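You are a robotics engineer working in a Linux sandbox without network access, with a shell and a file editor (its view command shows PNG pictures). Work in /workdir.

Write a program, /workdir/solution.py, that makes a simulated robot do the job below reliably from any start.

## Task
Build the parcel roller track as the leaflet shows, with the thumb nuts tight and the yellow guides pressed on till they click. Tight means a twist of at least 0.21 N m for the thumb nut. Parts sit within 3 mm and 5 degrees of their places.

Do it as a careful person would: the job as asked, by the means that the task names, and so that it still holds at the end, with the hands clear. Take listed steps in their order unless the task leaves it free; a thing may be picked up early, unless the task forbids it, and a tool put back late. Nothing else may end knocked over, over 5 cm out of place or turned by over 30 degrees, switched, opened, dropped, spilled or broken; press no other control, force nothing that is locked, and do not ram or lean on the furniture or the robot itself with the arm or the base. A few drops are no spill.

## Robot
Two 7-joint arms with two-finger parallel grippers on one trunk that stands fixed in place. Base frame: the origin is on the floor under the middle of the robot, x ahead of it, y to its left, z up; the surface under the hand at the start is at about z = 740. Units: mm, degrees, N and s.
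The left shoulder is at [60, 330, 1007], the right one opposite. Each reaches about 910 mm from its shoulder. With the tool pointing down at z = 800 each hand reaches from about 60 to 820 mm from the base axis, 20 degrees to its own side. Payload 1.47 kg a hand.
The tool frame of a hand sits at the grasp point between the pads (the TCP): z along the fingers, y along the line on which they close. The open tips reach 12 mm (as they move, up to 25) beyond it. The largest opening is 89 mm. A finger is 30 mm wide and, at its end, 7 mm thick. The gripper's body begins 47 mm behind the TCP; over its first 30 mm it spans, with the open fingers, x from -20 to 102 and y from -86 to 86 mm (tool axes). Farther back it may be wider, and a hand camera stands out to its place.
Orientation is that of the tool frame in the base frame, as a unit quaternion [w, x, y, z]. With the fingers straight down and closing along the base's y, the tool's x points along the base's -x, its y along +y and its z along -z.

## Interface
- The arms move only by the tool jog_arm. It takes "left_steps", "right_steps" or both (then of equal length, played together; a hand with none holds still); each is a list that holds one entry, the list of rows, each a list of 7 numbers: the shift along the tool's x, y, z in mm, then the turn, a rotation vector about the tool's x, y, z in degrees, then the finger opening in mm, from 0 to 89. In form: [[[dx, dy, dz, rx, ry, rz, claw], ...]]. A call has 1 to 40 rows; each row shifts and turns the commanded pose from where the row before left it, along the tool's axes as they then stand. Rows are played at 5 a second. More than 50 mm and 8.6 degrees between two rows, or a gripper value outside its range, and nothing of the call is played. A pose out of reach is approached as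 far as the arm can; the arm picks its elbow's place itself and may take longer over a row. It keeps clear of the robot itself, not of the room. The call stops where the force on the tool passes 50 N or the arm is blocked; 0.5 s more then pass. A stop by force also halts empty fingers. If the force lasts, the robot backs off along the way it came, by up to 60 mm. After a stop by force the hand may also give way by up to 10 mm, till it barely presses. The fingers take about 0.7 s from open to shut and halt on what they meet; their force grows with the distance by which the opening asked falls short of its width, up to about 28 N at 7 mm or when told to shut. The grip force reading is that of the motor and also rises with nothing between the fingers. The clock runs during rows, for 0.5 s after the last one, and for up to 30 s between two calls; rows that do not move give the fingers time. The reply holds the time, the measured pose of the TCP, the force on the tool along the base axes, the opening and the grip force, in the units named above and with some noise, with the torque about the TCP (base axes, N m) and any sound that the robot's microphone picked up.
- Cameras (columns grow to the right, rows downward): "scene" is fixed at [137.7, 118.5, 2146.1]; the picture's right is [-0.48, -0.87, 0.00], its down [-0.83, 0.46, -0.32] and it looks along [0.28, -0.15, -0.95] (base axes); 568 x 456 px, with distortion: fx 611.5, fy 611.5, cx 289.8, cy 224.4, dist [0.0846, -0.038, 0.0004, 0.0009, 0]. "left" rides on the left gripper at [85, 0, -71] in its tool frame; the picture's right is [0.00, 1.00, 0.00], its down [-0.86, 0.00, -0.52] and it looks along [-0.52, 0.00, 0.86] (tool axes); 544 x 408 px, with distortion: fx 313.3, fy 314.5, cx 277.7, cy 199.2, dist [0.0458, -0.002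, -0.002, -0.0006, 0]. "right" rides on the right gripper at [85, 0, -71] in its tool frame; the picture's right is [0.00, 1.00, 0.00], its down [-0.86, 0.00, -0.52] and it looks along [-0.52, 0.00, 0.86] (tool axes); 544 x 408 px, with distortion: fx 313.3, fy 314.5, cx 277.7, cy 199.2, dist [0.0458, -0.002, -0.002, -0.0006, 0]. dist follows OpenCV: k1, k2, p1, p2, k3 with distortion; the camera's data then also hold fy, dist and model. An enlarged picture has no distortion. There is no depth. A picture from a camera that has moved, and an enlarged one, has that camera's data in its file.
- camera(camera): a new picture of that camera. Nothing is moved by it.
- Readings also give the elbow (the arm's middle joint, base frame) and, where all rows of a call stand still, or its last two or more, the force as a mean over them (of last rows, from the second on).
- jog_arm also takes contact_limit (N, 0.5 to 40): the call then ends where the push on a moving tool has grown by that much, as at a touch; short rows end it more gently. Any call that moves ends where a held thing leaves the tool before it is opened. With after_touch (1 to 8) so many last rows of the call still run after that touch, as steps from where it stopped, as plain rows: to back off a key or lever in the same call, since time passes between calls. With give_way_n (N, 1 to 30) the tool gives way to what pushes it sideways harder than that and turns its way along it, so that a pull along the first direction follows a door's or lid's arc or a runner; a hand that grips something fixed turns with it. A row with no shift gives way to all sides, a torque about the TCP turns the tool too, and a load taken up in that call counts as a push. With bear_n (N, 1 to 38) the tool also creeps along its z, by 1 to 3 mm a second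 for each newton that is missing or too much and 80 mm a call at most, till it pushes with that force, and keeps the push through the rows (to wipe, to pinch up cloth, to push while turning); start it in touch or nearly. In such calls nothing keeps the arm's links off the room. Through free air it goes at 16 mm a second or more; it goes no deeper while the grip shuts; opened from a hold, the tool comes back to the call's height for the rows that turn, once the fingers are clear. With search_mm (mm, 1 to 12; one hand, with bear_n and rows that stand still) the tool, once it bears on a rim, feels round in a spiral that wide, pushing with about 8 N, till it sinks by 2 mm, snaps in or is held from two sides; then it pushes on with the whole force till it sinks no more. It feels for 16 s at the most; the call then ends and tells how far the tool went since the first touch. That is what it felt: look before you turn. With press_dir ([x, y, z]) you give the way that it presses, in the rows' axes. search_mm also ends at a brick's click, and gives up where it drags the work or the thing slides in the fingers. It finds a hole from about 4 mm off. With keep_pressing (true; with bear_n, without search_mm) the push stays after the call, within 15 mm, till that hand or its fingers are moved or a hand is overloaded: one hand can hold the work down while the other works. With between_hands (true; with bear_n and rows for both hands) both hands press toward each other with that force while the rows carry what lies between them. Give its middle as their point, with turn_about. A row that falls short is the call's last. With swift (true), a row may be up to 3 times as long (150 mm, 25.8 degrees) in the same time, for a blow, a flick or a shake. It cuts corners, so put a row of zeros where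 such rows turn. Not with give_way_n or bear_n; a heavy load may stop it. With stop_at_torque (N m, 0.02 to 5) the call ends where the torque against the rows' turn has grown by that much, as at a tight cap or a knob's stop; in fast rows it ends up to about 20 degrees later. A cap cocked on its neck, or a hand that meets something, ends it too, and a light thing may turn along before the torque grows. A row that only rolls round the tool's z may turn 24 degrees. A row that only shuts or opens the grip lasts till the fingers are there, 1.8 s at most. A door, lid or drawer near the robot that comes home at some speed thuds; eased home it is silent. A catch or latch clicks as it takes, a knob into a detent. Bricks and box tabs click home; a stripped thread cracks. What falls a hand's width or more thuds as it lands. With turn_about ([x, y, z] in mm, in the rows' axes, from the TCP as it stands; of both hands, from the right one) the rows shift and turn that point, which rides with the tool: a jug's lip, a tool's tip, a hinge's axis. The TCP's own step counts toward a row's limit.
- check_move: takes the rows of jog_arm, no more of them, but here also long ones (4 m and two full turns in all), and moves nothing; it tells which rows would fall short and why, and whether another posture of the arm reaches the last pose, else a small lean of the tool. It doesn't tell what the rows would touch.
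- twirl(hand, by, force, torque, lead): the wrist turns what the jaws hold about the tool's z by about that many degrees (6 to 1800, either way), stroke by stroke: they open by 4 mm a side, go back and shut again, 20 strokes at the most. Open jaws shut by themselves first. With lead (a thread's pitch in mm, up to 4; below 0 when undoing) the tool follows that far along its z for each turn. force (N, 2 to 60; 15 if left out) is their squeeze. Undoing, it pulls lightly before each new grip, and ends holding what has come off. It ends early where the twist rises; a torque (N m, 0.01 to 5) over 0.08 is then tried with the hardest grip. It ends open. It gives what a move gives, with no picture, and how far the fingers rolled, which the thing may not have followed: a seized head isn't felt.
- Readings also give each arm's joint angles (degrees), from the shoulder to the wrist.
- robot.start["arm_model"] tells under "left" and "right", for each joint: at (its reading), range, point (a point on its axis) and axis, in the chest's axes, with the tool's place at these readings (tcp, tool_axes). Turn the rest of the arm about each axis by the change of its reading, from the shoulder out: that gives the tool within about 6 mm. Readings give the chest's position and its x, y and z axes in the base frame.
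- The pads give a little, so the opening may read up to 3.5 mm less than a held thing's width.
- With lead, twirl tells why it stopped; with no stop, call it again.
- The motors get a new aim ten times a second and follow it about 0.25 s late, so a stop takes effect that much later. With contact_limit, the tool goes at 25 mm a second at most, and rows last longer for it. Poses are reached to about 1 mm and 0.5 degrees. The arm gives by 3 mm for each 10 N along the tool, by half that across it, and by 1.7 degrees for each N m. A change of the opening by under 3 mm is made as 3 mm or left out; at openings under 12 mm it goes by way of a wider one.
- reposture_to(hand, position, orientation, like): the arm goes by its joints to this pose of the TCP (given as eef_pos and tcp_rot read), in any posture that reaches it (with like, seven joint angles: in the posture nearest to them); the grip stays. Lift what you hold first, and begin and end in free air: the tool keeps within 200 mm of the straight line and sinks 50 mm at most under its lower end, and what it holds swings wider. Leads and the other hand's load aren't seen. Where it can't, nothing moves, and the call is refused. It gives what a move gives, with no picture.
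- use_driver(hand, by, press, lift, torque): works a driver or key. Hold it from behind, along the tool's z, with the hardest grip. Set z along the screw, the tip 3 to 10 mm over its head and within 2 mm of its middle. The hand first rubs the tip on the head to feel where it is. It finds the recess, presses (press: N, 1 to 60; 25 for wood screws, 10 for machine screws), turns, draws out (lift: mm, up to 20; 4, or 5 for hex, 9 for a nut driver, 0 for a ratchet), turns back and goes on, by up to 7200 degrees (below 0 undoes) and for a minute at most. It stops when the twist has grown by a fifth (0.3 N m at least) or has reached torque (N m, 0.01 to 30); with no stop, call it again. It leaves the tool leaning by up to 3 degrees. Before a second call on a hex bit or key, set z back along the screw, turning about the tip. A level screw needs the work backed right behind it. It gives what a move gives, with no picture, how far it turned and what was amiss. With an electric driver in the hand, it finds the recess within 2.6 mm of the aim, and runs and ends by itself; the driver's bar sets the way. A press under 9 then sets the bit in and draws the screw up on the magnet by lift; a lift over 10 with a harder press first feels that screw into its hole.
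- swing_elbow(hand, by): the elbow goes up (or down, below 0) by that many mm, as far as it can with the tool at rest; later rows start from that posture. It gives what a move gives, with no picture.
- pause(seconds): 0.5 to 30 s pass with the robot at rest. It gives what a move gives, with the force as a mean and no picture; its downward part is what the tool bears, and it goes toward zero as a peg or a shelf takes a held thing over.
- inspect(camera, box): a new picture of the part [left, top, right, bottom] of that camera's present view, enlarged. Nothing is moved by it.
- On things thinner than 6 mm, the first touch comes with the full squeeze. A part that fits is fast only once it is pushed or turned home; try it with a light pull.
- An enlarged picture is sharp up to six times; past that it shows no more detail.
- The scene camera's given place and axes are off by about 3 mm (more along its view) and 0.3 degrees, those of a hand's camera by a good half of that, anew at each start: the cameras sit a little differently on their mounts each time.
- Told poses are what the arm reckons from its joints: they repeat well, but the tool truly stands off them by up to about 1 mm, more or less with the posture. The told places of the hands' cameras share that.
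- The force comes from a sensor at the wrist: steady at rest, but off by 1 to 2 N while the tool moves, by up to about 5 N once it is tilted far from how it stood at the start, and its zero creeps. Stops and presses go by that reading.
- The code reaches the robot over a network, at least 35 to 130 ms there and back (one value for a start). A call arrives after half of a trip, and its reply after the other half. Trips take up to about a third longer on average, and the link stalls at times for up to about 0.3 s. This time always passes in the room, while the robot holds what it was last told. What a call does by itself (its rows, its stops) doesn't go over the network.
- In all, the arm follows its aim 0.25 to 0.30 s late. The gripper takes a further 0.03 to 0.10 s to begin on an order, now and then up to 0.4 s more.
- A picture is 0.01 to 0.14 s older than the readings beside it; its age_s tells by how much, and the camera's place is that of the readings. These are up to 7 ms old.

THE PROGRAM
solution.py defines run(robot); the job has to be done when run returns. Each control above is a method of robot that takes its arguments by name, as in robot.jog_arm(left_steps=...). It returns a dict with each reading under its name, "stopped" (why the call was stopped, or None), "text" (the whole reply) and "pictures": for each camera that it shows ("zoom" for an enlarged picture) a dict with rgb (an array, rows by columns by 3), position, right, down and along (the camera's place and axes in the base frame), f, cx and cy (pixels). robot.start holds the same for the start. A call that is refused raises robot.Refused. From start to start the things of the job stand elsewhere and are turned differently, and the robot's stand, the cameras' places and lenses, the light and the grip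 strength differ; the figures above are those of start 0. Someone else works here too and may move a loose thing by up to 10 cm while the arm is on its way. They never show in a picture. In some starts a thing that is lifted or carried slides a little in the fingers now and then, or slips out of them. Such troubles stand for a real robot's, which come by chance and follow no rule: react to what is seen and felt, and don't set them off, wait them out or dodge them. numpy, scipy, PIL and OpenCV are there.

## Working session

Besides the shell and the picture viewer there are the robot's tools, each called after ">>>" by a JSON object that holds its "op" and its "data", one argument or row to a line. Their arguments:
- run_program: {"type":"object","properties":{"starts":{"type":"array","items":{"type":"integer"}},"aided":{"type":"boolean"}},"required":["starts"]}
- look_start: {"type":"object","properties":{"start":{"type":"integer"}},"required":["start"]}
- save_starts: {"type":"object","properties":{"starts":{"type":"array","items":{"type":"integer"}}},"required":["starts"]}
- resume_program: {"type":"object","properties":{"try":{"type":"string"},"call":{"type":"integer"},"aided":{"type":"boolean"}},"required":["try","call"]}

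Start 0 reads:
clock: 0.0
left_eef_pos: [452.5, 97.2, 1052.6]
left_tcp_rot: [0.0, -0.001, 1.0, 0.0]
left_contact_force: [0.0, 0.0, 0.0]
left_wrist_torque: [0.0, 0.0, 0.0]
left_width: 88.8
left_finger_force: 0.1
left_joint angles: [27.7, -4.5, 2.9, 107.9, 0.2, 76.6, -149.5]
left_elbow: [85.0, 313.9, 1302.9]
right_eef_pos: [428.4, -327.8, 1010.3]
right_tcp_rot: [0.0, 0.0, 1.0, 0.0]
right_contact_force: [0.0, 0.0, 0.0]
right_wrist_torque: [0.0, 0.0, 0.0]
right_width: 88.8
right_finger_force: 0.1
right_joint angles: [66.9, -39.3, -52.2, 128.8, -30.6, 79.5, -151.8]
right_elbow: [35.1, -494.0, 1253.9]
chest position: [-0.0, 0.0, 1007.1]
chest axes: [[1.0, 0.0004, 0.0], [-0.0004, 1.0, 0.0], [0.0, 0.0, 1.0]]
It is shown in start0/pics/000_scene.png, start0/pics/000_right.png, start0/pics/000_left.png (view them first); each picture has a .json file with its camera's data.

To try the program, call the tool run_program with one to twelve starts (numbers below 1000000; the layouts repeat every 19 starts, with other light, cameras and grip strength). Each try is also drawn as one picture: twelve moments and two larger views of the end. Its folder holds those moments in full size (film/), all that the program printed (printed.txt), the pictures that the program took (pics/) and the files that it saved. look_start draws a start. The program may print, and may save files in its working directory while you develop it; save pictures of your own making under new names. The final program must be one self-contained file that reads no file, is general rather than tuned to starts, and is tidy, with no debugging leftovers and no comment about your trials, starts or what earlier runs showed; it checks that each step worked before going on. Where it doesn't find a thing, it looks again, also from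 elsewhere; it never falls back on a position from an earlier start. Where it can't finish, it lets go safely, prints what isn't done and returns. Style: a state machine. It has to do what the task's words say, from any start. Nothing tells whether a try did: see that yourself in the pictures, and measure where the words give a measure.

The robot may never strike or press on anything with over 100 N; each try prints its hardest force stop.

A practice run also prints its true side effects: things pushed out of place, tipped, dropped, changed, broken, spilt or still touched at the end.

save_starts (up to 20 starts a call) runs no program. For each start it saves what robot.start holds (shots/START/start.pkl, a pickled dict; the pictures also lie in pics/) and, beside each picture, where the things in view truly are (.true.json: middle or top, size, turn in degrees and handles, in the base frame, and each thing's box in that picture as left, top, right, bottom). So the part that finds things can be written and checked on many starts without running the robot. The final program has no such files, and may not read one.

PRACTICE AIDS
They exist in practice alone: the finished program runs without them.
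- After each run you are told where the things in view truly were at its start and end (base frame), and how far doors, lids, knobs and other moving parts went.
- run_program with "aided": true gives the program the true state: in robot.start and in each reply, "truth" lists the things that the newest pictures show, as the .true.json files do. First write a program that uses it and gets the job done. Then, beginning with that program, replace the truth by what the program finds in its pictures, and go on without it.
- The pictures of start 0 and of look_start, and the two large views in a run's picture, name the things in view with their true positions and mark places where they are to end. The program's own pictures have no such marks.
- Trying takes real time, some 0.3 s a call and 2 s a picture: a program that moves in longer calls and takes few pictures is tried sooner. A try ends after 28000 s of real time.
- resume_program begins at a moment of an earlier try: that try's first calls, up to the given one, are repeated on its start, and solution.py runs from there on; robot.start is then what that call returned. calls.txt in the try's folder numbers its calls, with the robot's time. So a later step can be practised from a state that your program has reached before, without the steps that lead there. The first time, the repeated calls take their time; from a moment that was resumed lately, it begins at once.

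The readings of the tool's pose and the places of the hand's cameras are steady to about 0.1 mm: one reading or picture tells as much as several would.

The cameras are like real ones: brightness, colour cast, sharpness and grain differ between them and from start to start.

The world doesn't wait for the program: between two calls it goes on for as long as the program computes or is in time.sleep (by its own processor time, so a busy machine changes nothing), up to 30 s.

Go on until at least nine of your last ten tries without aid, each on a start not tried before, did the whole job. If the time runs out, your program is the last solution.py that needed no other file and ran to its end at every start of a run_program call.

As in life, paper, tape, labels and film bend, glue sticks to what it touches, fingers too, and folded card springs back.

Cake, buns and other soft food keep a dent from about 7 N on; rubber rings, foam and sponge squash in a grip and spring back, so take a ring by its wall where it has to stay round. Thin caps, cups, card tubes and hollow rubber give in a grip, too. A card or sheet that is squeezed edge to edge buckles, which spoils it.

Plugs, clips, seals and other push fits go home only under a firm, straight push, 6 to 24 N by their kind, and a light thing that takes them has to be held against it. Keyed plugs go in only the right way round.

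```bash
cd /workdir; ls -laR . | head -50; cat start0/pics/*.json; nproc; free -g; python3 --version
```

```text
.:
total 16
drwxr-xr-x  4 agent agent 4096 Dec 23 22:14 .
drwxr-xr-x 22 root  root  4096 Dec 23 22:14 ..
drwxr-xr-x  2 agent agent 4096 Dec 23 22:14 pics
drwxr-xr-x  3 agent agent 4096 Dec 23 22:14 start0

./pics:
total 8
drwxr-xr-x 2 agent agent 4096 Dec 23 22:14 .
drwxr-xr-x 4 agent agent 4096 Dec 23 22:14 ..

./start0:
total 12
drwxr-xr-x 3 agent agent 4096 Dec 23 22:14 .
drwxr-xr-x 4 agent agent 4096 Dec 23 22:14 ..
drwxr-xr-x 2 agent agent 4096 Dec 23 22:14 pics

./start0/pics:
total 952
drwxr-xr-x 2 agent agent   4096 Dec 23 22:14 .
drwxr-xr-x 3 agent agent   4096 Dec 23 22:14 ..
-rw-r--r-- 1 agent agent    271 Jan  1  1970 000_left.json
-rw-r--r-- 1 agent agent 278557 Jan  1  1970 000_left.png
-rw-r--r-- 1 agent agent    272 Jan  1  1970 000_right.json
-rw-r--r-- 1 agent agent 282462 Jan  1  1970 000_right.png
-rw-r--r-- 1 agent agent    274 Jan  1  1970 000_scene.json
-rw-r--r-- 1 agent agent 387204 Jan  1  1970 000_scene.png
{"position": [368.4, 97.1, 1123.3], "right": [-0.0014, 1.0, -0.0004], "down": [0.8557, 0.0014, 0.5175], "along": [0.5175, 0.0004, -0.8557], "f": 313.3, "cx": 277.7, "cy": 199.2, "fy": 314.5, "dist": [0.0458, -0.002, -0.002, -0.0006, 0], "model": "radial", "age_s": 0.115}{"position": [343.4, -328.2, 1080.4], "right": [-0.0001, 1.0, 0.0003], "down": [0.8558, -0.0001, 0.5173], "along": [0.5173, 0.0003, -0.8558], "f": 313.3, "cx": 277.7, "cy": 199.2, "fy": 314.5, "dist": [0.0458, -0.002, -0.002, -0.0006, 0], "model": "radial", "age_s": 0.14}{"position": [137.7, 118.5, 2146.1], "right": [-0.4845, -0.8748, 0.0], "down": [-0.8292, 0.4593, -0.3187], "along": [0.2788, -0.1544, -0.9479], "f": 611.5, "cx": 289.8, "cy": 224.4, "fy": 611.5, "dist":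 [0.0846, -0.038, 0.0004, 0.0009, 0], "model": "radial", "age_s": 0.114}2
               total        used        free      shared  buff/cache   available
Mem:               3           0           3           0           0           3
Swap:              0           0           0
Python 3.13.15
```

View /workdir/start0/pics/000_scene.png

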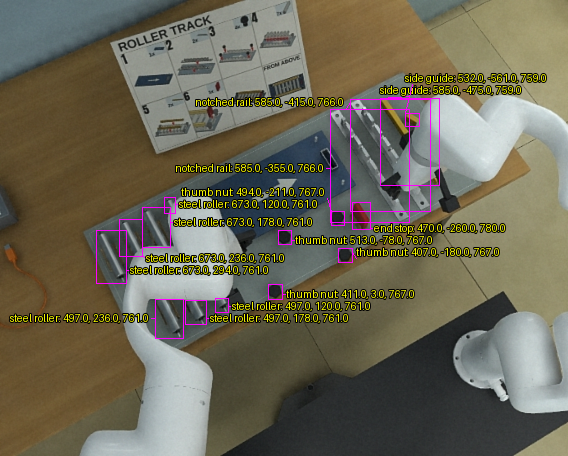

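View /workdir/start0/pics/000_right.png

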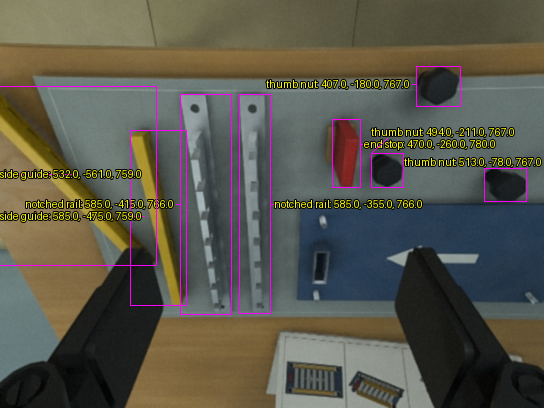

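View /workdir/start0/pics/000_left.png

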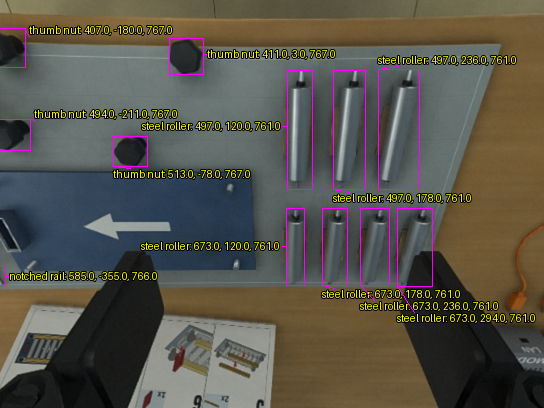

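>>> {"op": "save_starts", "data": {
  "starts": [0,1,2,3,4,5,6,7,8,9,10,11,12,13,14,15,16,17,18]
}}

```text
shots/0: start.pkl, pics/000_scene.true.json, pics/000_right.true.json, pics/000_left.true.json
shots/1: start.pkl, pics/000_scene.true.json, pics/000_right.true.json, pics/000_left.true.json
shots/2: start.pkl, pics/000_scene.true.json, pics/000_right.true.json, pics/000_left.true.json
shots/3: start.pkl, pics/000_scene.true.json, pics/000_right.true.json, pics/000_left.true.json
shots/4: start.pkl, pics/000_scene.true.json, pics/000_right.true.json, pics/000_left.true.json
shots/5: start.pkl, pics/000_scene.true.json, pics/000_right.true.json, pics/000_left.true.json
shots/6: start.pkl, pics/000_scene.true.json, pics/000_right.true.json, pics/000_left.true.json
shots/7: start.pkl, pics/000_scene.true.json, pics/000_right.true.json, pics/000_left.true.json
shots/8: start.pkl, pics/000_scene.true.json, pics/000_right.true.json, pics/000_left.true.json
shots/9: start.pkl, pics/000_scene.true.json, pics/000_right.true.json, pics/000_left.true.json
shots/10: start.pkl, pics/000_scene.true.json, pics/000_right.true.json, pics/000_left.true.json
shots/11: start.pkl, pics/000_scene.true.json, pics/000_right.true.json, pics/000_left.true.json
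shots/12: start.pkl, pics/000_scene.true.json, pics/000_right.true.json, pics/000_left.true.json
shots/13: start.pkl, pics/000_scene.true.json, pics/000_right.true.json, pics/000_left.true.json
shots/14: start.pkl, pics/000_scene.true.json, pics/000_right.true.json, pics/000_left.true.json
shots/15: start.pkl, pics/000_scene.true.json, pics/000_right.true.json, pics/000_left.true.json
shots/16: start.pkl, pics/000_scene.true.json, pics/000_right.true.json, pics/000_left.true.json
shots/17: start.pkl, pics/000_scene.true.json, pics/000_right.true.json, pics/000_left.true.json
shots/18: start.pkl, pics/000_scene.true.json, pics/000_right.true.json, pics/000_left.true.json
```

```bash
cd /workdir; cat > solution.py <<'EOF'
import numpy as np
from PIL import Image
def run(robot):
    print(robot.start.keys())
    for k,v in robot.start.items():
        if k!='pictures': print(k, v)
    print(dir(robot))
    r=robot.inspect(camera='scene', box=[100,0,320,160])
    print(r['text'])
    print({k:v for k,v in r['pictures']['zoom'].items() if k!='rgb'}, r['pictures']['zoom']['rgb'].shape)
    r=robot.inspect(camera='scene', box=[110,30,220,110])
    r=robot.inspect(camera='scene', box=[200,0,310,80])
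    r=robot.inspect(camera='scene', box=[130,80,240,160])
    r=robot.inspect(camera='scene', box=[210,50,320,130])
EOF
```

```text
(no output)
```

>>> {"op": "run_program", "data": {
  "starts": [0],
  "aided": true
}}

```text
start 0: the program ran to its end; ended at 1 s after 5 calls; force stops 0; side effects: none; picture: runs/002_start0/film.png
truly, at the start (base frame, mm): notched rail middle [585.0, -355.0, 766.0], turned 0.0 degrees; notched rail middle [585.0, -415.0, 766.0], turned 0.0 degrees; steel roller middle [673.0, 120.0, 761.0], turned -90.0 degrees; steel roller middle [497.0, 120.0, 761.0], turned -90.0 degrees; steel roller middle [673.0, 178.0, 761.0], turned -90.0 degrees; steel roller middle [497.0, 178.0, 761.0], turned -90.0 degrees; steel roller middle [673.0, 236.0, 761.0], turned -90.0 degrees; steel roller middle [497.0, 236.0, 761.0], turned -90.0 degrees; steel roller middle [673.0, 294.0, 761.0], turned -90.0 degrees; end stop middle [470.0, -260.0, 780.0], turned -90.0 degrees; side guide middle [585.0, -475.0, 759.0], turned 0.0 degrees; side guide middle [532.0, -561.0, 759.0], turned -154.0 degrees; thumb nut middle [513.0, -78.0, 767.0], turned 110.0 degrees; thumb nut middle [407.0, -180.0, 767.0], turned 92.0 degrees; thumb nut middle [411.0, 3.0, 767.0], turned -49.0 degrees; thumb nut middle [494.0, -211.0, 767.0], turned -84.0 degrees
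truly, at the end (base frame, mm): notched rail middle [585.0, -355.0, 766.0], turned 0.0 degrees; notched rail middle [585.0, -415.0, 766.0], turned 0.0 degrees; steel roller middle [673.0, 120.0, 761.0], turned -90.0 degrees; steel roller middle [497.0, 120.0, 761.0], turned -90.0 degrees; steel roller middle [673.0, 178.0, 761.0], turned -90.0 degrees; steel roller middle [497.0, 178.0, 761.0], turned -90.0 degrees; steel roller middle [673.0, 236.0, 761.0], turned -90.0 degrees; steel roller middle [497.0, 236.0, 761.0], turned -90.0 degrees; steel roller middle [673.0, 294.0, 761.0], turned -90.0 degrees; end stop middle [470.0, -260.0, 780.0], turned -90.0 degrees; side guide middle [585.0, -475.0, 759.0], turned 0.0 degrees; side guide middle [532.0, -561.0, 759.0], turned -154.0 degrees; thumb nut middle [513.0, -78.0, 767.0], turned 110.0 degrees; thumb nut middle [407.0, -180.0, 767.0], turned 92.0 degrees; thumb nut middle [411.0, 3.0, 767.0], turned -49.0 degrees; thumb nut middle [494.0, -211.0, 767.0], turned -84.0 degrees
z': [749.0, 786.0]}, {'name': 'thumb nut', 'centre': [411.0, 3.0, 767.0], 'size': [31.0, 31.0, 37.0], 'yaw': -49.0, 'tilt': 0, 'foot_top_z': [749.0, 786.0]}, {'name': 'thumb nut', 'centre': [494.0, -211.0, 767.0], 'size': [31.0, 31.0, 37.0], 'yaw': -84.0, 'tilt': 0, 'foot_top_z': [749.0, 786.0]}]
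arm_model {'left': {'at': [27.69, -4.5, 2.86, 107.88, 0.24, 76.62, -149.47], 'range': [[-175.0, 175.0], [-116.0, 118.0], [-175.0, 175.0], [-3.0, 181.0], [-175.0, 175.0], [-95.0, 178.0], [-175.0, 175.0]], 'point': [[60.0, 330.0, 0.0], [60.0, 330.0, 0.0], [39.7, 340.7, 292.1], [84.7, 314.1, 296.2], [387.1, 135.6, 292.3], [387.1, 135.6, 292.3], [452.6, 97.1, 195.3]], 'axis': [[0.0, 0.0, -1.0], [0.4647, 0.8855, 0.0], [0.0695, -0.0365, -0.9969], [0.5082, 0.8612, 0.0039], [-0.8383, 0.4936, 0.2315], [0.5074, 0.8617, -0.0001], [0.0, 0.0001, 1.0]], 'slides': [False, False, False, False, False, False, False], 'tcp': [452.6, 97.1, 45.5], 'tool_axes': [[-1.0, -0.0007, 0.0], [-0.0007, 1.0, -0.0001], [0.0, -0.0001, -1.0]]}, 'right': {'at': [66.94, -39.3, -52.2, 128.85, -30.55, 79.46, -151.77], 'range': [[-175.0, 175.0], [-116.0, 118.0], [-175.0, 175.0], [-3.0, 181.0], [-175.0, 175.0], [-95.0, 178.0], [-175.0, 175.0]], 'point': [[60.0, -330.0, 0.0], [60.0, -330.0, 0.0], [-12.7, -500.8, 226.7], [35.2, -494.1, 247.1], [361.4, -364.1, 250.0], [361.4, -364.1, 250.0], [428.3, -328.1, 153.0]], 'axis': [[0.0, 0.0, 1.0], [-0.9201, 0.3917, 0.0], [-0.2481, -0.5828, 0.7738], [-0.3244, 0.8027, 0.5005], [0.8665, 0.4644, -0.183], [-0.4722, 0.8815, 0.0009], [-0.0005, 0.0007, -1.0]], 'slides': [False, False, False, False, False, False, False], 'tcp': [428.3, -328.0, 3.2], 'tool_axes': [[-1.0, 0.001, 0.0005], [0.001, 1.0, 0.0007], [-0.0005, 0.0007, -1.0]]}}
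['Refused', '__class__', '__delattr__', '__dict__', '__dir__', '__doc__', '__eq__', '__firstlineno__', '__format__', '__ge__', '__getattr__', '__getattribute__', '__getstate__', '__gt__', '__hash__', '__init__', '__init_subclass__', '__le__', '__lt__', '__module__', '__ne__', '__new__', '__reduce__', '__reduce_ex__', '__repr__', '__setattr__', '__sizeof__', '__static_attributes__', '__str__', '__subclasshook__', '__weakref__', '_answer', '_n', 'start']
2.60 times; it has an f, cx and cy of its own
{'position': array([ 137.7,  118.5, 2146.1]), 'right': array([-0.4845, -0.8748,  0.    ]), 'down': array([-0.8292,  0.4593, -0.3187]), 'along': array([ 0.2788, -0.1544, -0.9479]), 'f': 1589.5, 'cx': 489.5, 'cy': 598.1, 'age_s': 0.127} (453, 568, 3)
```

```bash
cd /workdir; ls -R runs | head -50; cat runs/002_start0/printed.txt | cut -c1-3500; cat runs/002_start0/calls.txt; cat shots/0/pics/000_scene.true.json
```

```text
runs:
002_start0

runs/002_start0:
calls.txt
film
film.png
pics
printed.txt
solution.py

runs/002_start0/film:
00_0s.png
01_0s.png
02_0s.png
03_0s.png
04_0s.png
05_0s.png
06_1s.png
07_1s.png
08_1s.png
09_1s.png
10_1s.png
11_1s.png

runs/002_start0/pics:
000_left.json
000_left.png
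000_right.json
000_right.png
000_scene.json
000_scene.png
001_zoom.json
001_zoom.png
002_zoom.json
002_zoom.png
003_zoom.json
003_zoom.png
004_zoom.json
004_zoom.png
005_zoom.json
005_zoom.png
dict_keys(['stopped', 'text', 'clock', 'left_eef_pos', 'left_tcp_rot', 'left_contact_force', 'left_wrist_torque', 'left_width', 'left_finger_force', 'left_joint angles', 'left_elbow', 'right_eef_pos', 'right_tcp_rot', 'right_contact_force', 'right_wrist_torque', 'right_width', 'right_finger_force', 'right_joint angles', 'right_elbow', 'chest position', 'chest axes', 'truth', 'pictures', 'arm_model'])
stopped None
text clock: 0.0
left_eef_pos: [452.5, 97.2, 1052.6]
left_tcp_rot: [0.0, -0.001, 1.0, 0.0]
left_contact_force: [0.0, 0.0, 0.0]
left_wrist_torque: [0.0, 0.0, 0.0]
left_width: 88.8
left_finger_force: 0.1
left_joint angles: [27.7, -4.5, 2.9, 107.9, 0.2, 76.6, -149.5]
left_elbow: [85.0, 313.9, 1302.9]
right_eef_pos: [428.4, -327.8, 1010.3]
right_tcp_rot: [0.0, 0.0, 1.0, 0.0]
right_contact_force: [0.0, 0.0, 0.0]
right_wrist_torque: [0.0, 0.0, 0.0]
right_width: 88.8
right_finger_force: 0.1
right_joint angles: [66.9, -39.3, -52.2, 128.8, -30.6, 79.5, -151.8]
right_elbow: [35.1, -494.0, 1253.9]
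chest position: [-0.0, 0.0, 1007.1]
chest axes: [[1.0, 0.0004, 0.0], [-0.0004, 1.0, 0.0], [0.0, 0.0, 1.0]]
clock 0.0
left_eef_pos [452.5, 97.2, 1052.6]
left_tcp_rot [0.0, -0.001, 1.0, 0.0]
left_contact_force [0.0, 0.0, 0.0]
left_wrist_torque [0.0, 0.0, 0.0]
left_width 88.8
left_finger_force 0.1
left_joint angles [27.7, -4.5, 2.9, 107.9, 0.2, 76.6, -149.5]
left_elbow [85.0, 313.9, 1302.9]
right_eef_pos [428.4, -327.8, 1010.3]
right_tcp_rot [0.0, 0.0, 1.0, 0.0]
right_contact_force [0.0, 0.0, 0.0]
right_wrist_torque [0.0, 0.0, 0.0]
right_width 88.8
right_finger_force 0.1
right_joint angles [66.9, -39.3, -52.2, 128.8, -30.6, 79.5, -151.8]
right_elbow [35.1, -494.0, 1253.9]
chest position [-0.0, 0.0, 1007.1]
chest axes [[1.0, 0.0004, 0.0], [-0.0004, 1.0, 0.0], [0.0, 0.0, 1.0]]
truth [{'name': 'notched rail', 'centre': [585.0, -355.0, 766.0], 'size': [332.0, 26.0, 34.0], 'yaw': 0.0, 'tilt': 0, 'foot_top_z': [749.0, 783.0]}, {'name': 'notched rail', 'centre': [585.0, -415.0, 766.0], 'size': [332.0, 26.0, 34.0], 'yaw': 0.0, 'tilt': 0, 'foot_top_z': [749.0, 783.0]}, {'name': 'steel roller', 'centre': [673.0, 120.0, 761.0], 'size': [25.0, 25.0, 142.0], 'yaw': -90.0, 'tilt': 90, 'foot_top_z': [747.0, 776.0]}, {'name': 'steel roller', 'centre': [497.0, 120.0, 761.0], 'size': [25.0, 25.0, 142.0], 'yaw': -90.0, 'tilt': 90, 'foot_top_z': [747.0, 776.0]}, {'name': 'steel roller', 'centre': [673.0, 178.0, 761.0], 'size': [25.0, 25.0, 142.0], 'yaw': -90.0, 'tilt': 90, 'foot_top_z': [747.0, 776.0]}, {'name': 'steel roller', 'centre': [497.0, 178.0, 761.0], 'size': [25.0, 25.0, 142.0], 'yaw': -90.0, 'tilt': 90, 'foot_top_z': [747.0, 776.0]}, {'name': 'steel roller', 'centre': [673.0, 236.0, 761.0], 'size': [25.0, 25.0, 142.0], 'yaw': -90.0, 'tilt': 90, 'foot_top_z': [747.0, 776.0]}, {'name':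 'steel roller', 'centre': [497.0, 236.0, 761.0], 'size': [25.0, 25.0, 142.0], 'yaw': -90.0, 'tilt': 90, 'foot_top_z': [747.0, 776.0]}, {'name': 'steel roller', 'centre': [673.0, 294.0, 761.0], 'size': [25.0, 25.0, 142.0], 'yaw': -90.0, 'tilt': 90, 'foot_top_z': [747.0, 776.0]}, {'name': 'end stop', 'centre': [470.0, -260.0, 780.0], 'size': [12.0, 50.0, 62.0], 'yaw': -90.0, 'tilt': 0, 'foot_top_z': [749.0, 811.0]}, {'name': 'side guide', 'centre': [585.0, -475.0, 759.0], 'size': [256.0, 14.0, 21.0], 'yaw': 0.0, 'tilt': 0, 'foot_top_z': [749.0, 770.0]}, {'name': 'side guide', 'centre': [532.0, -561.0, 759.0], 'size': [256.0, 14.0, 21.0], 'yaw': -154.0, 'tilt': 0, 'foot_top_z': [749.0, 770.0]}, {'name': 'thumb nut', 'centre': [513.0, -78.0, 767.0], 'size': [31.0, 31.0, 37.0], 'yaw': 110.0, 'tilt': 0, 'foot_top_z': [749.0, 786.0]}, {'name': 'thumb nut', 'centre': [407.0, -180.0, 767.0], 'size': [31.0, 31.0, 37.0], 'yaw': 92.0, 'tilt': 0, 'foot_top_z': [749.0, 786.0]}, {'name': 'thumb nut', 'centre': [411.0, 3.0, 767.0], 'size': [31.0, 31.0, 37.0], 'yaw': -49.0, 'tilt': 0, 'foot_top_z': [749.0, 786.0]}, {'name': 'thumb nut', 'centre': [494.0, -211.0, 767.0], 'size': [31.0, 31.0, 37.0], 'yaw': -84.0, 'tilt': 0, 'foot_top_z': [749.0, 786.0]}]
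arm_model {'left': {'at': [27.69, -4.5, 2.86, 107.88, 0.24, 76.62, -149.47], 'range': [[-175.0, 175.0], [-116.0, 118.0], [-175.0, 175.0], [-3.0, 181.0], [-175.0, 175.0], [-95.0, 178.0], [-175.0, 175.0]], 'point': [[60.0, 330.0, 0.0], [60.0, 330.0, 0.0], [39.7, 340.7, 292.1], [84.7, 314.1, 296.2], [387.1, 135.6, 292.3], [387.1, 135.6, 292.3], [452.6, 97.1, 195.3]], 'axis': [[0.0, 0.0, -1.0], [0.4647, 0.8855, 0.0], [0.0695, -0.0365, -0.9969], [0.5082, 0.8612, 0.0039], [-0.8383, 0.4936, 0.2315], [0.5074, 0.8617, -0.0001], [0.0, 0.0001, 1.0]], 'slides': [False, False, False, False, False, False, False], 'tcp': [452.6, 97.1, 45.5], 'tool_axes': [[-1.0, -0.0007, 0.0], [-0.0007, 1.0, -0.0001], [0.0, -0.0001, -1.0]]}, 'right': {'at': [66.94, -39.3, -52.2, 128.85, -30.55, 79.46, -151.77], 'range': [[-175.0, 175.0], [-116.0, 118.0], [-175.0, 175.0], [-3.0, 181.0], [-175.0, 175.0], [-95.0, 178.0], [-175.0, 175.0]], 'point': [[60.0, -330.0, 0.0], [60.0, -330.0, 0.0], [-12.7, -500.8, 226.7], [35.2, -494.1, 247.1], [361.4, -364.1, 250.0], [361.4, -364.1, 250.0], [428.3, -328.1, 153.0]], 'axis': [[0.0, 0.0, 1.0], [-0.9201, 0.3917, 0.0], [-0.2481, -0.5828, 0.7738], [-0.3244, 0.8027, 0.5005], [0.8665, 0.4644, -0.183], [-0.4722, 0.8815, 0.0009], [-0.0005, 0.0007, -1.0]], 'slides': [False, False, False, False, False, False, False], 'tcp': [428.3, -328.0, 3.2], 'tool_axes': [[-1.0, 0.001, 0.0005], [0.001, 1.0, 0.0007], [-0.0005, 0.0007, -1.0]]}}
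['Refused', '__class__', '__delattr__', '__dict__', '__dir__', '__doc__', '__eq__', '__firstlineno__', '__format__', '__ge__', '__getattr__', '__getattribute__', '__getstate__', '__gt__', '__hash__', '__init__', '__init_subclass__', '__le__', '__lt__', '__module__', '__ne__', '__new__', '__reduce__', '__reduce_ex__', '__repr__', '__setattr__', '__sizeof__', '__static_attributes__', '__str__', '__subclasshook__', '__weakref__', '_answer', '_n', 'start']
2.60 times; it has an f, cx and cy of its own
{'position': array([ 137.7,  118.5, 2146.1]), 'right': array([-0.4845, -0.8748,  0.    ]), 'down': array([-0.8292,  0.4593, -0.3187]), 'along': array([ 0.2788, -0.1544, -0.9479]), 'f': 1589.5, 'cx': 489.5, 'cy': 598.1, 'age_s': 0.127} (453, 568, 3)
1 0.1 s inspect
2 0.2 s inspect
3 0.3 s inspect
4 0.5 s inspect
5 0.6 s inspect
{"time_s": 0.0, "things": [{"name": "notched rail", "centre": [585.0, -355.0, 766.0], "size": [332.0, 26.0, 34.0], "yaw": 0.0, "tilt": 0, "foot_top_z": [749.0, 783.0], "box": [330, 109, 409, 222]}, {"name": "notched rail", "centre": [585.0, -415.0, 766.0], "size": [332.0, 26.0, 34.0], "yaw": 0.0, "tilt": 0, "foot_top_z": [749.0, 783.0], "box": [350, 99, 430, 211]}, {"name": "steel roller", "centre": [673.0, 120.0, 761.0], "size": [25.0, 25.0, 142.0], "yaw": -90.0, "tilt": 90, "foot_top_z": [747.0, 776.0], "box": [164, 197, 175, 213]}, {"name": "steel roller", "centre": [497.0, 120.0, 761.0], "size": [25.0, 25.0, 142.0], "yaw": -90.0, "tilt": 90, "foot_top_z": [747.0, 776.0], "box": [215, 298, 228, 312]}, {"name": "steel roller", "centre": [673.0, 178.0, 761.0], "size": [25.0, 25.0, 142.0], "yaw": -90.0, "tilt": 90, "foot_top_z": [747.0, 776.0], "box": [142, 207, 170, 247]}, {"name": "steel roller", "centre": [497.0, 178.0, 761.0], "size": [25.0, 25.0, 142.0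], "yaw": -90.0, "tilt": 90, "foot_top_z": [747.0, 776.0], "box": [185, 300, 206, 324]}, {"name": "steel roller", "centre": [673.0, 236.0, 761.0], "size": [25.0, 25.0, 142.0], "yaw": -90.0, "tilt": 90, "foot_top_z": [747.0, 776.0], "box": [119, 219, 142, 256]}, {"name": "steel roller", "centre": [497.0, 236.0, 761.0], "size": [25.0, 25.0, 142.0], "yaw": -90.0, "tilt": 90, "foot_top_z": [747.0, 776.0], "box": [155, 299, 183, 338]}, {"name": "steel roller", "centre": [673.0, 294.0, 761.0], "size": [25.0, 25.0, 142.0], "yaw": -90.0, "tilt": 90, "foot_top_z": [747.0, 776.0], "box": [96, 230, 126, 283]}, {"name": "end stop", "centre": [470.0, -260.0, 780.0], "size": [12.0, 50.0, 62.0], "yaw": -90.0, "tilt": 0, "foot_top_z": [749.0, 811.0], "box": [352, 202, 370, 229]}, {"name": "side guide", "centre": [585.0, -475.0, 759.0], "size": [256.0, 14.0, 21.0], "yaw": 0.0, "tilt": 0, "foot_top_z": [749.0, 770.0], "box": [380, 98, 439, 185]}, {"name": "side guide", "centre": [532.0, -561.0, 759.0], "size": [256.0, 14.0, 21.0], "yaw": -154.0, "tilt": 0, "foot_top_z": [749.0, 770.0], "box": [405, 113, 419, 126]}, {"name": "thumb nut", "centre": [513.0, -78.0, 767.0], "size": [31.0, 31.0, 37.0], "yaw": 110.0, "tilt": 0, "foot_top_z": [749.0, 786.0], "box": [278, 230, 291, 244]}, {"name": "thumb nut", "centre": [407.0, -180.0, 767.0], "size": [31.0, 31.0, 37.0], "yaw": 92.0, "tilt": 0, "foot_top_z": [749.0, 786.0], "box": [338, 248, 352, 262]}, {"name": "thumb nut", "centre": [411.0, 3.0, 767.0], "size": [31.0, 31.0, 37.0], "yaw": -49.0, "tilt": 0, "foot_top_z": [749.0, 786.0], "box": [268, 284, 282, 299]}, {"name": "thumb nut", "centre": [494.0, -211.0, 767.0], "size": [31.0, 31.0, 37.0], "yaw": -84.0, "tilt": 0, "foot_top_z": [749.0, 786.0], "box": [331, 211, 344, 225]}]}
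```

View /workdir/runs/002_start0/pics/001_zoom.png

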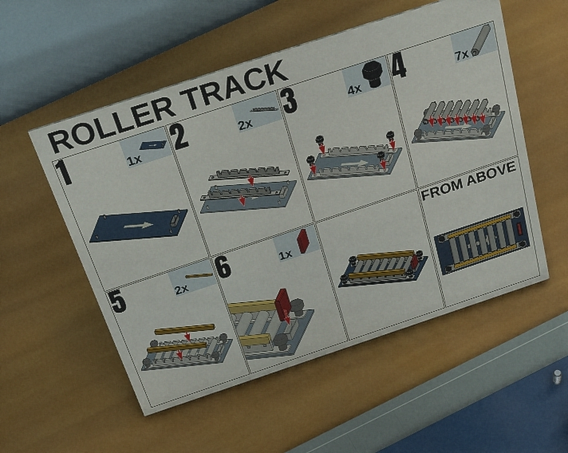

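View /workdir/runs/002_start0/pics/002_zoom.png

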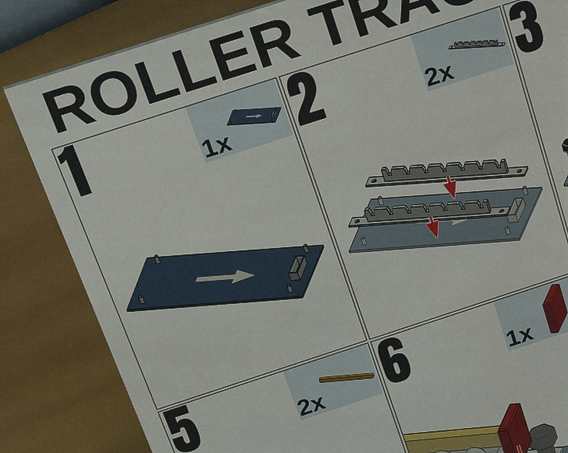

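View /workdir/runs/002_start0/pics/003_zoom.png

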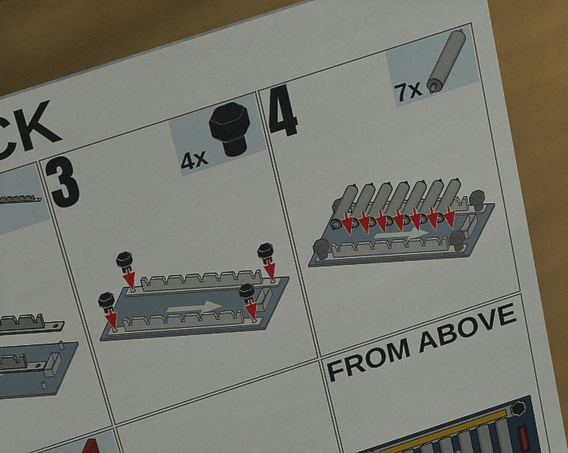

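View /workdir/runs/002_start0/pics/004_zoom.png

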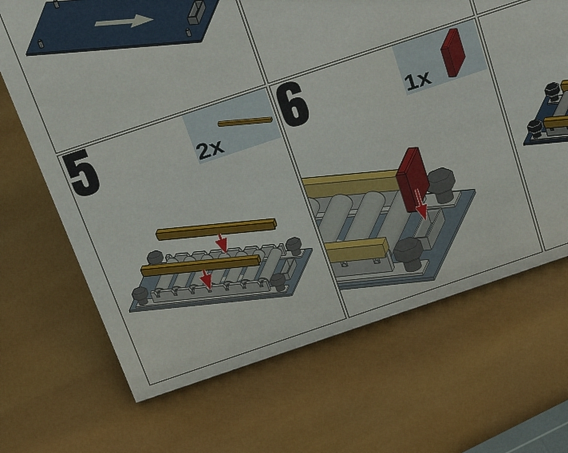

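View /workdir/runs/002_start0/pics/005_zoom.png

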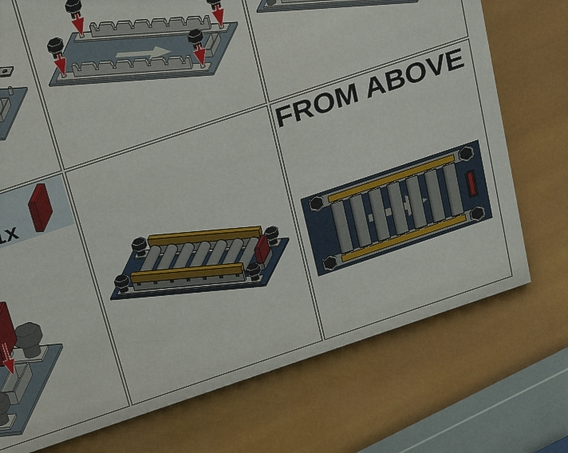

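View /workdir/runs/002_start0/film.png

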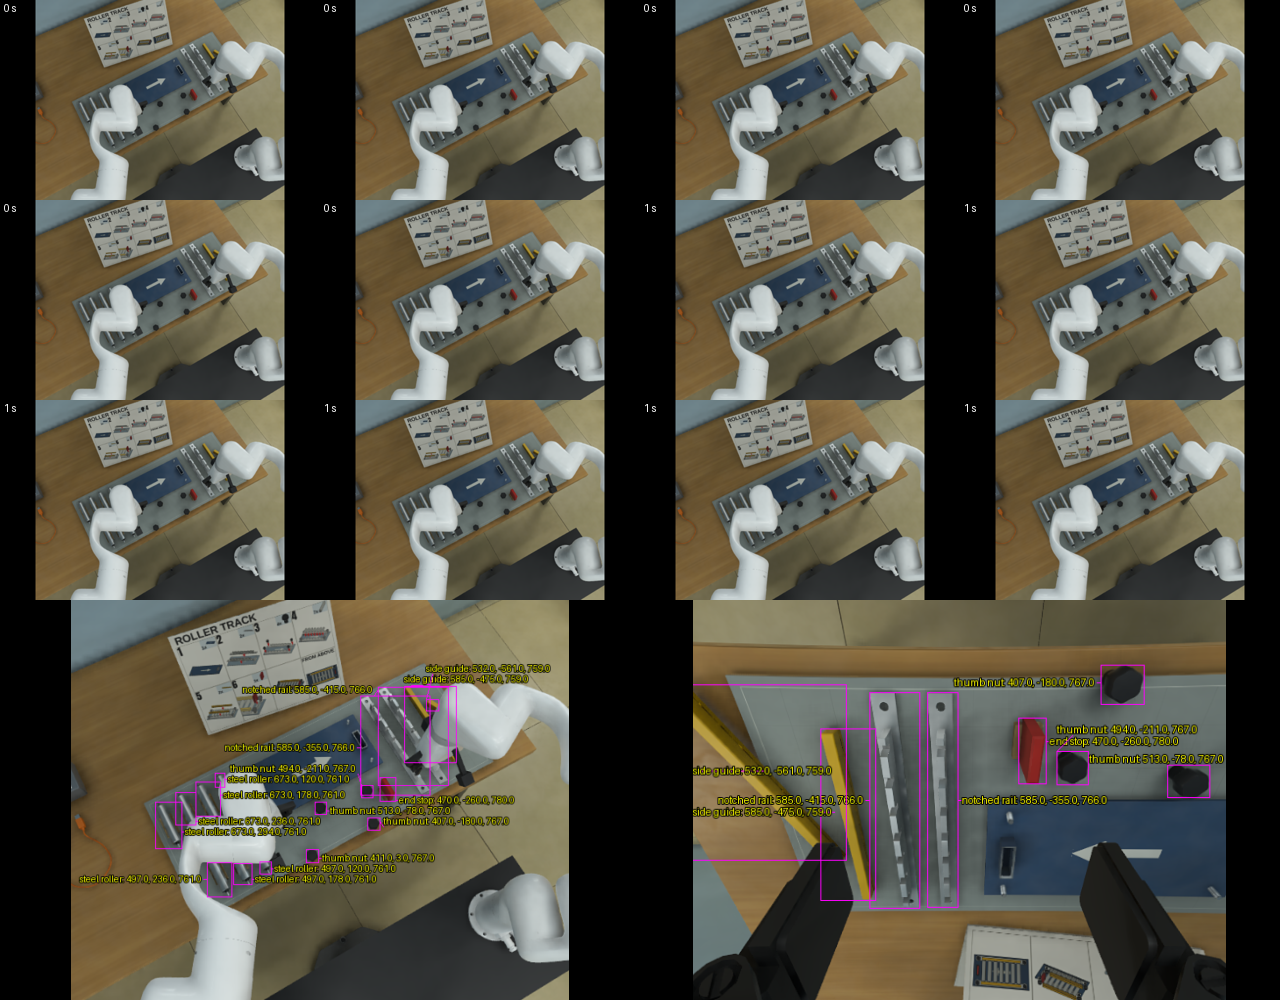

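```bash
cd /workdir; mkdir -p view; cat > mont.py <<'EOF'
import pickle, numpy as np, sys
from PIL import Image, ImageDraw
ims=[]
for s in range(19):
    d=pickle.load(open(f'shots/{s}/start.pkl','rb'))
    im=Image.fromarray(d['pictures']['scene']['rgb']); ImageDraw.Draw(im).text((5,5),str(s),fill=(255,255,0))
    ims.append(im)
    p=d['pictures']['scene']
    print(s,p['rgb'].shape,p['position'],p['along'],p['f'],d['left_eef_pos'],d['right_eef_pos'],d['left_tcp_rot'],d['right_tcp_rot'],d['chest position'], d['pictures']['left']['f'], d['pictures']['left']['rgb'].shape)
for k in range(4):
    sub=ims[k*6:k*6+6]
    W=max(i.width for i in sub);H=max(i.height for i in sub)
    M=Image.new('RGB',(W*3,H*2))
    for i,im in enumerate(sub): M.paste(im,((i%3)*W,(i//3)*H))
    M.save(f'view/m{k}.png')
EOF
python3 mont.py
```

```text
0 (456, 568, 3) [ 137.7  118.5 2146.1] [ 0.2788 -0.1544 -0.9479] 611.5 [452.5, 97.2, 1052.6] [428.4, -327.8, 1010.3] [0.0, -0.001, 1.0, 0.0] [0.0, 0.0, 1.0, 0.0] [-0.0, 0.0, 1007.1] 313.3 (408, 544, 3)
1 (456, 568, 3) [ 449.1  103.1 1896.1] [ 0.1638 -0.0302 -0.986 ] 545.3 [466.6, 296.1, 1023.7] [443.2, -133.3, 1046.5] [0.0, 0.0, 1.0, 0.0] [0.0, 0.0, 1.0, 0.0] [-0.1, -0.1, 1007.1] 313.3 (408, 544, 3)
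2 (456, 568, 3) [ 317.4 -343.3 1848.5] [ 0.2689  0.2473 -0.9309] 512.0 [443.0, 133.8, 1059.9] [566.9, -283.0, 1014.9] [0.0, 0.0, 1.0, 0.0] [0.001, -0.002, 1.0, 0.0] [0.1, -0.1, 1006.9] 313.3 (408, 544, 3)
3 (456, 568, 3) [ 199.5 -267.9 2156.3] [ 0.2258  0.1947 -0.9545] 611.5 [384.5, 256.9, 1075.5] [508.4, -91.0, 1013.1] [0.001, -0.001, 1.0, 0.0] [0.0, 0.0, 1.0, 0.0] [-0.1, -0.2, 1006.8] 313.3 (408, 544, 3)
4 (456, 568, 3) [ 373.1  103.4 1855.9] [ 0.1431 -0.122  -0.9822] 461.1 [417.3, 199.8, 1042.7] [427.2, -178.3, 1056.4] [0.0, 0.0, 1.0, 0.0] [0.001, 0.0, 1.0, 0.0] [-0.0, 0.1, 1007.0] 313.3 (408, 544, 3)
5 (456, 568, 3) [ 294.1   31.2 1916.2] [ 0.1727 -0.0426 -0.9841] 496.1 [407.6, 219.1, 1061.7] [362.7, -146.7, 1086.8] [0.0, 0.0, 1.0, -0.001] [0.0, -0.001, 1.0, 0.001] [0.0, 0.2, 1006.9] 313.3 (408, 544, 3)
6 (456, 568, 3) [ 302.4 -524.5 2139.4] [ 0.1979  0.2775 -0.9401] 541.9 [427.3, 177.4, 1045.4] [456.8, -205.1, 1001.5] [0.0, 0.0, 1.0, 0.0] [0.0, -0.001, 1.0, 0.0] [-0.0, 0.1, 1007.1] 313.3 (408, 544, 3)
7 (456, 568, 3) [ 359.3  -56.  1861.8] [ 0.1478 -0.0235 -0.9887] 531.7 [438.4, 147.0, 1005.4] [427.1, -240.3, 1078.5] [0.0, 0.0, 1.0, 0.0] [0.0, -0.001, 1.0, 0.0] [-0.1, 0.0, 1006.9] 313.3 (408, 544, 3)
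8 (456, 568, 3) [ 372.    39.  1865.7] [ 0.2117 -0.1413 -0.9671] 490.4 [439.9, 144.3, 993.0] [491.7, -285.0, 1004.4] [0.0, -0.001, 1.0, 0.0] [0.0, 0.0, 1.0, 0.0] [-0.3, 0.1, 1007.0] 313.3 (408, 544, 3)
9 (456, 568, 3) [ 126.9 -446.2 2176.2] [ 0.2595  0.228  -0.9384] 611.5 [448.4, 115.2, 1057.3] [374.1, -272.5, 1079.8] [0.0, -0.001, 1.0, 0.0] [0.0, 0.0, 1.0, 0.0] [0.1, -0.1, 1006.9] 313.3 (408, 544, 3)
10 (456, 568, 3) [ 415.3   38.9 1850.2] [ 0.1671 -0.0742 -0.9831] 451.8 [435.7, 156.2, 1040.7] [407.6, -219.4, 1086.6] [0.0, 0.0, 1.0, 0.0] [0.0, 0.0, 1.0, 0.0] [0.1, 0.1, 1007.0] 313.3 (408, 544, 3)
11 (456, 568, 3) [ 392.7  -11.8 1923.6] [ 0.1729 -0.0253 -0.9846] 518.8 [426.1, 179.7, 1061.5] [498.5, -251.8, 988.0] [0.0, -0.002, 1.0, -0.001] [0.0, 0.001, 1.0, 0.0] [0.1, 0.0, 1006.8] 313.3 (408, 544, 3)
12 (456, 568, 3) [ 174.8  283.4 2212.8] [ 0.2735 -0.1857 -0.9438] 611.5 [440.2, 141.8, 1016.3] [430.6, -169.9, 1039.6] [0.001, 0.0, 1.0, 0.0] [0.0, 0.001, 1.0, -0.001] [-0.1, 0.1, 1007.0] 313.3 (408, 544, 3)
13 (456, 568, 3) [ 200.4 -213.6 1824.4] [ 0.3492  0.1303 -0.9279] 549.4 [456.3, 206.4, 987.0] [590.2, -271.5, 999.4] [0.0, 0.0, 1.0, 0.0] [0.0, 0.0, 1.0, 0.0] [-0.1, -0.0, 1006.9] 313.3 (408, 544, 3)
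14 (456, 568, 3) [ 361.1   22.5 1888.4] [ 0.143  -0.0272 -0.9894] 452.6 [426.8, 178.9, 1048.2] [420.3, -193.6, 1080.2] [0.0, -0.001, 1.0, 0.0] [0.0, 0.0, 1.0, -0.001] [0.1, 0.1, 1007.0] 313.3 (408, 544, 3)
15 (456, 568, 3) [ 426.1 -504.  1889.6] [ 0.1301  0.2489 -0.9598] 482.5 [459.1, 53.9, 1010.8] [398.4, -235.2, 1051.1] [0.0, 0.0, 1.0, 0.0] [0.001, 0.0, 1.0, 0.0] [-0.1, 0.1, 1007.0] 313.3 (408, 544, 3)
16 (456, 568, 3) [ 150.3 -270.8 2223.2] [ 0.2678  0.0551 -0.9619] 611.5 [451.9, 102.1, 1044.8] [482.2, -331.8, 1007.5] [0.0, 0.0, 1.0, 0.0] [0.001, -0.001, 1.0, 0.0] [0.0, -0.2, 1006.9] 313.3 (408, 544, 3)
17 (456, 568, 3) [ 356.2 -161.2 1858.9] [ 0.2068  0.0168 -0.9782] 533.7 [439.6, 145.0, 1021.0] [379.1, -264.6, 1068.7] [0.0, -0.001, 1.0, 0.0] [0.0, -0.001, 1.0, 0.0] [-0.1, 0.1, 1007.0] 313.3 (408, 544, 3)
18 (456, 568, 3) [ 220.2  197.  1973.7] [ 0.3104 -0.1994 -0.9295] 606.2 [452.8, 664.8, 1084.7] [432.0, -166.6, 997.0] [0.0, 0.0, 1.0, 0.0] [0.0, 0.0, 1.0, 0.0] [0.0, 0.0, 1006.9] 313.3 (408, 544, 3)
```

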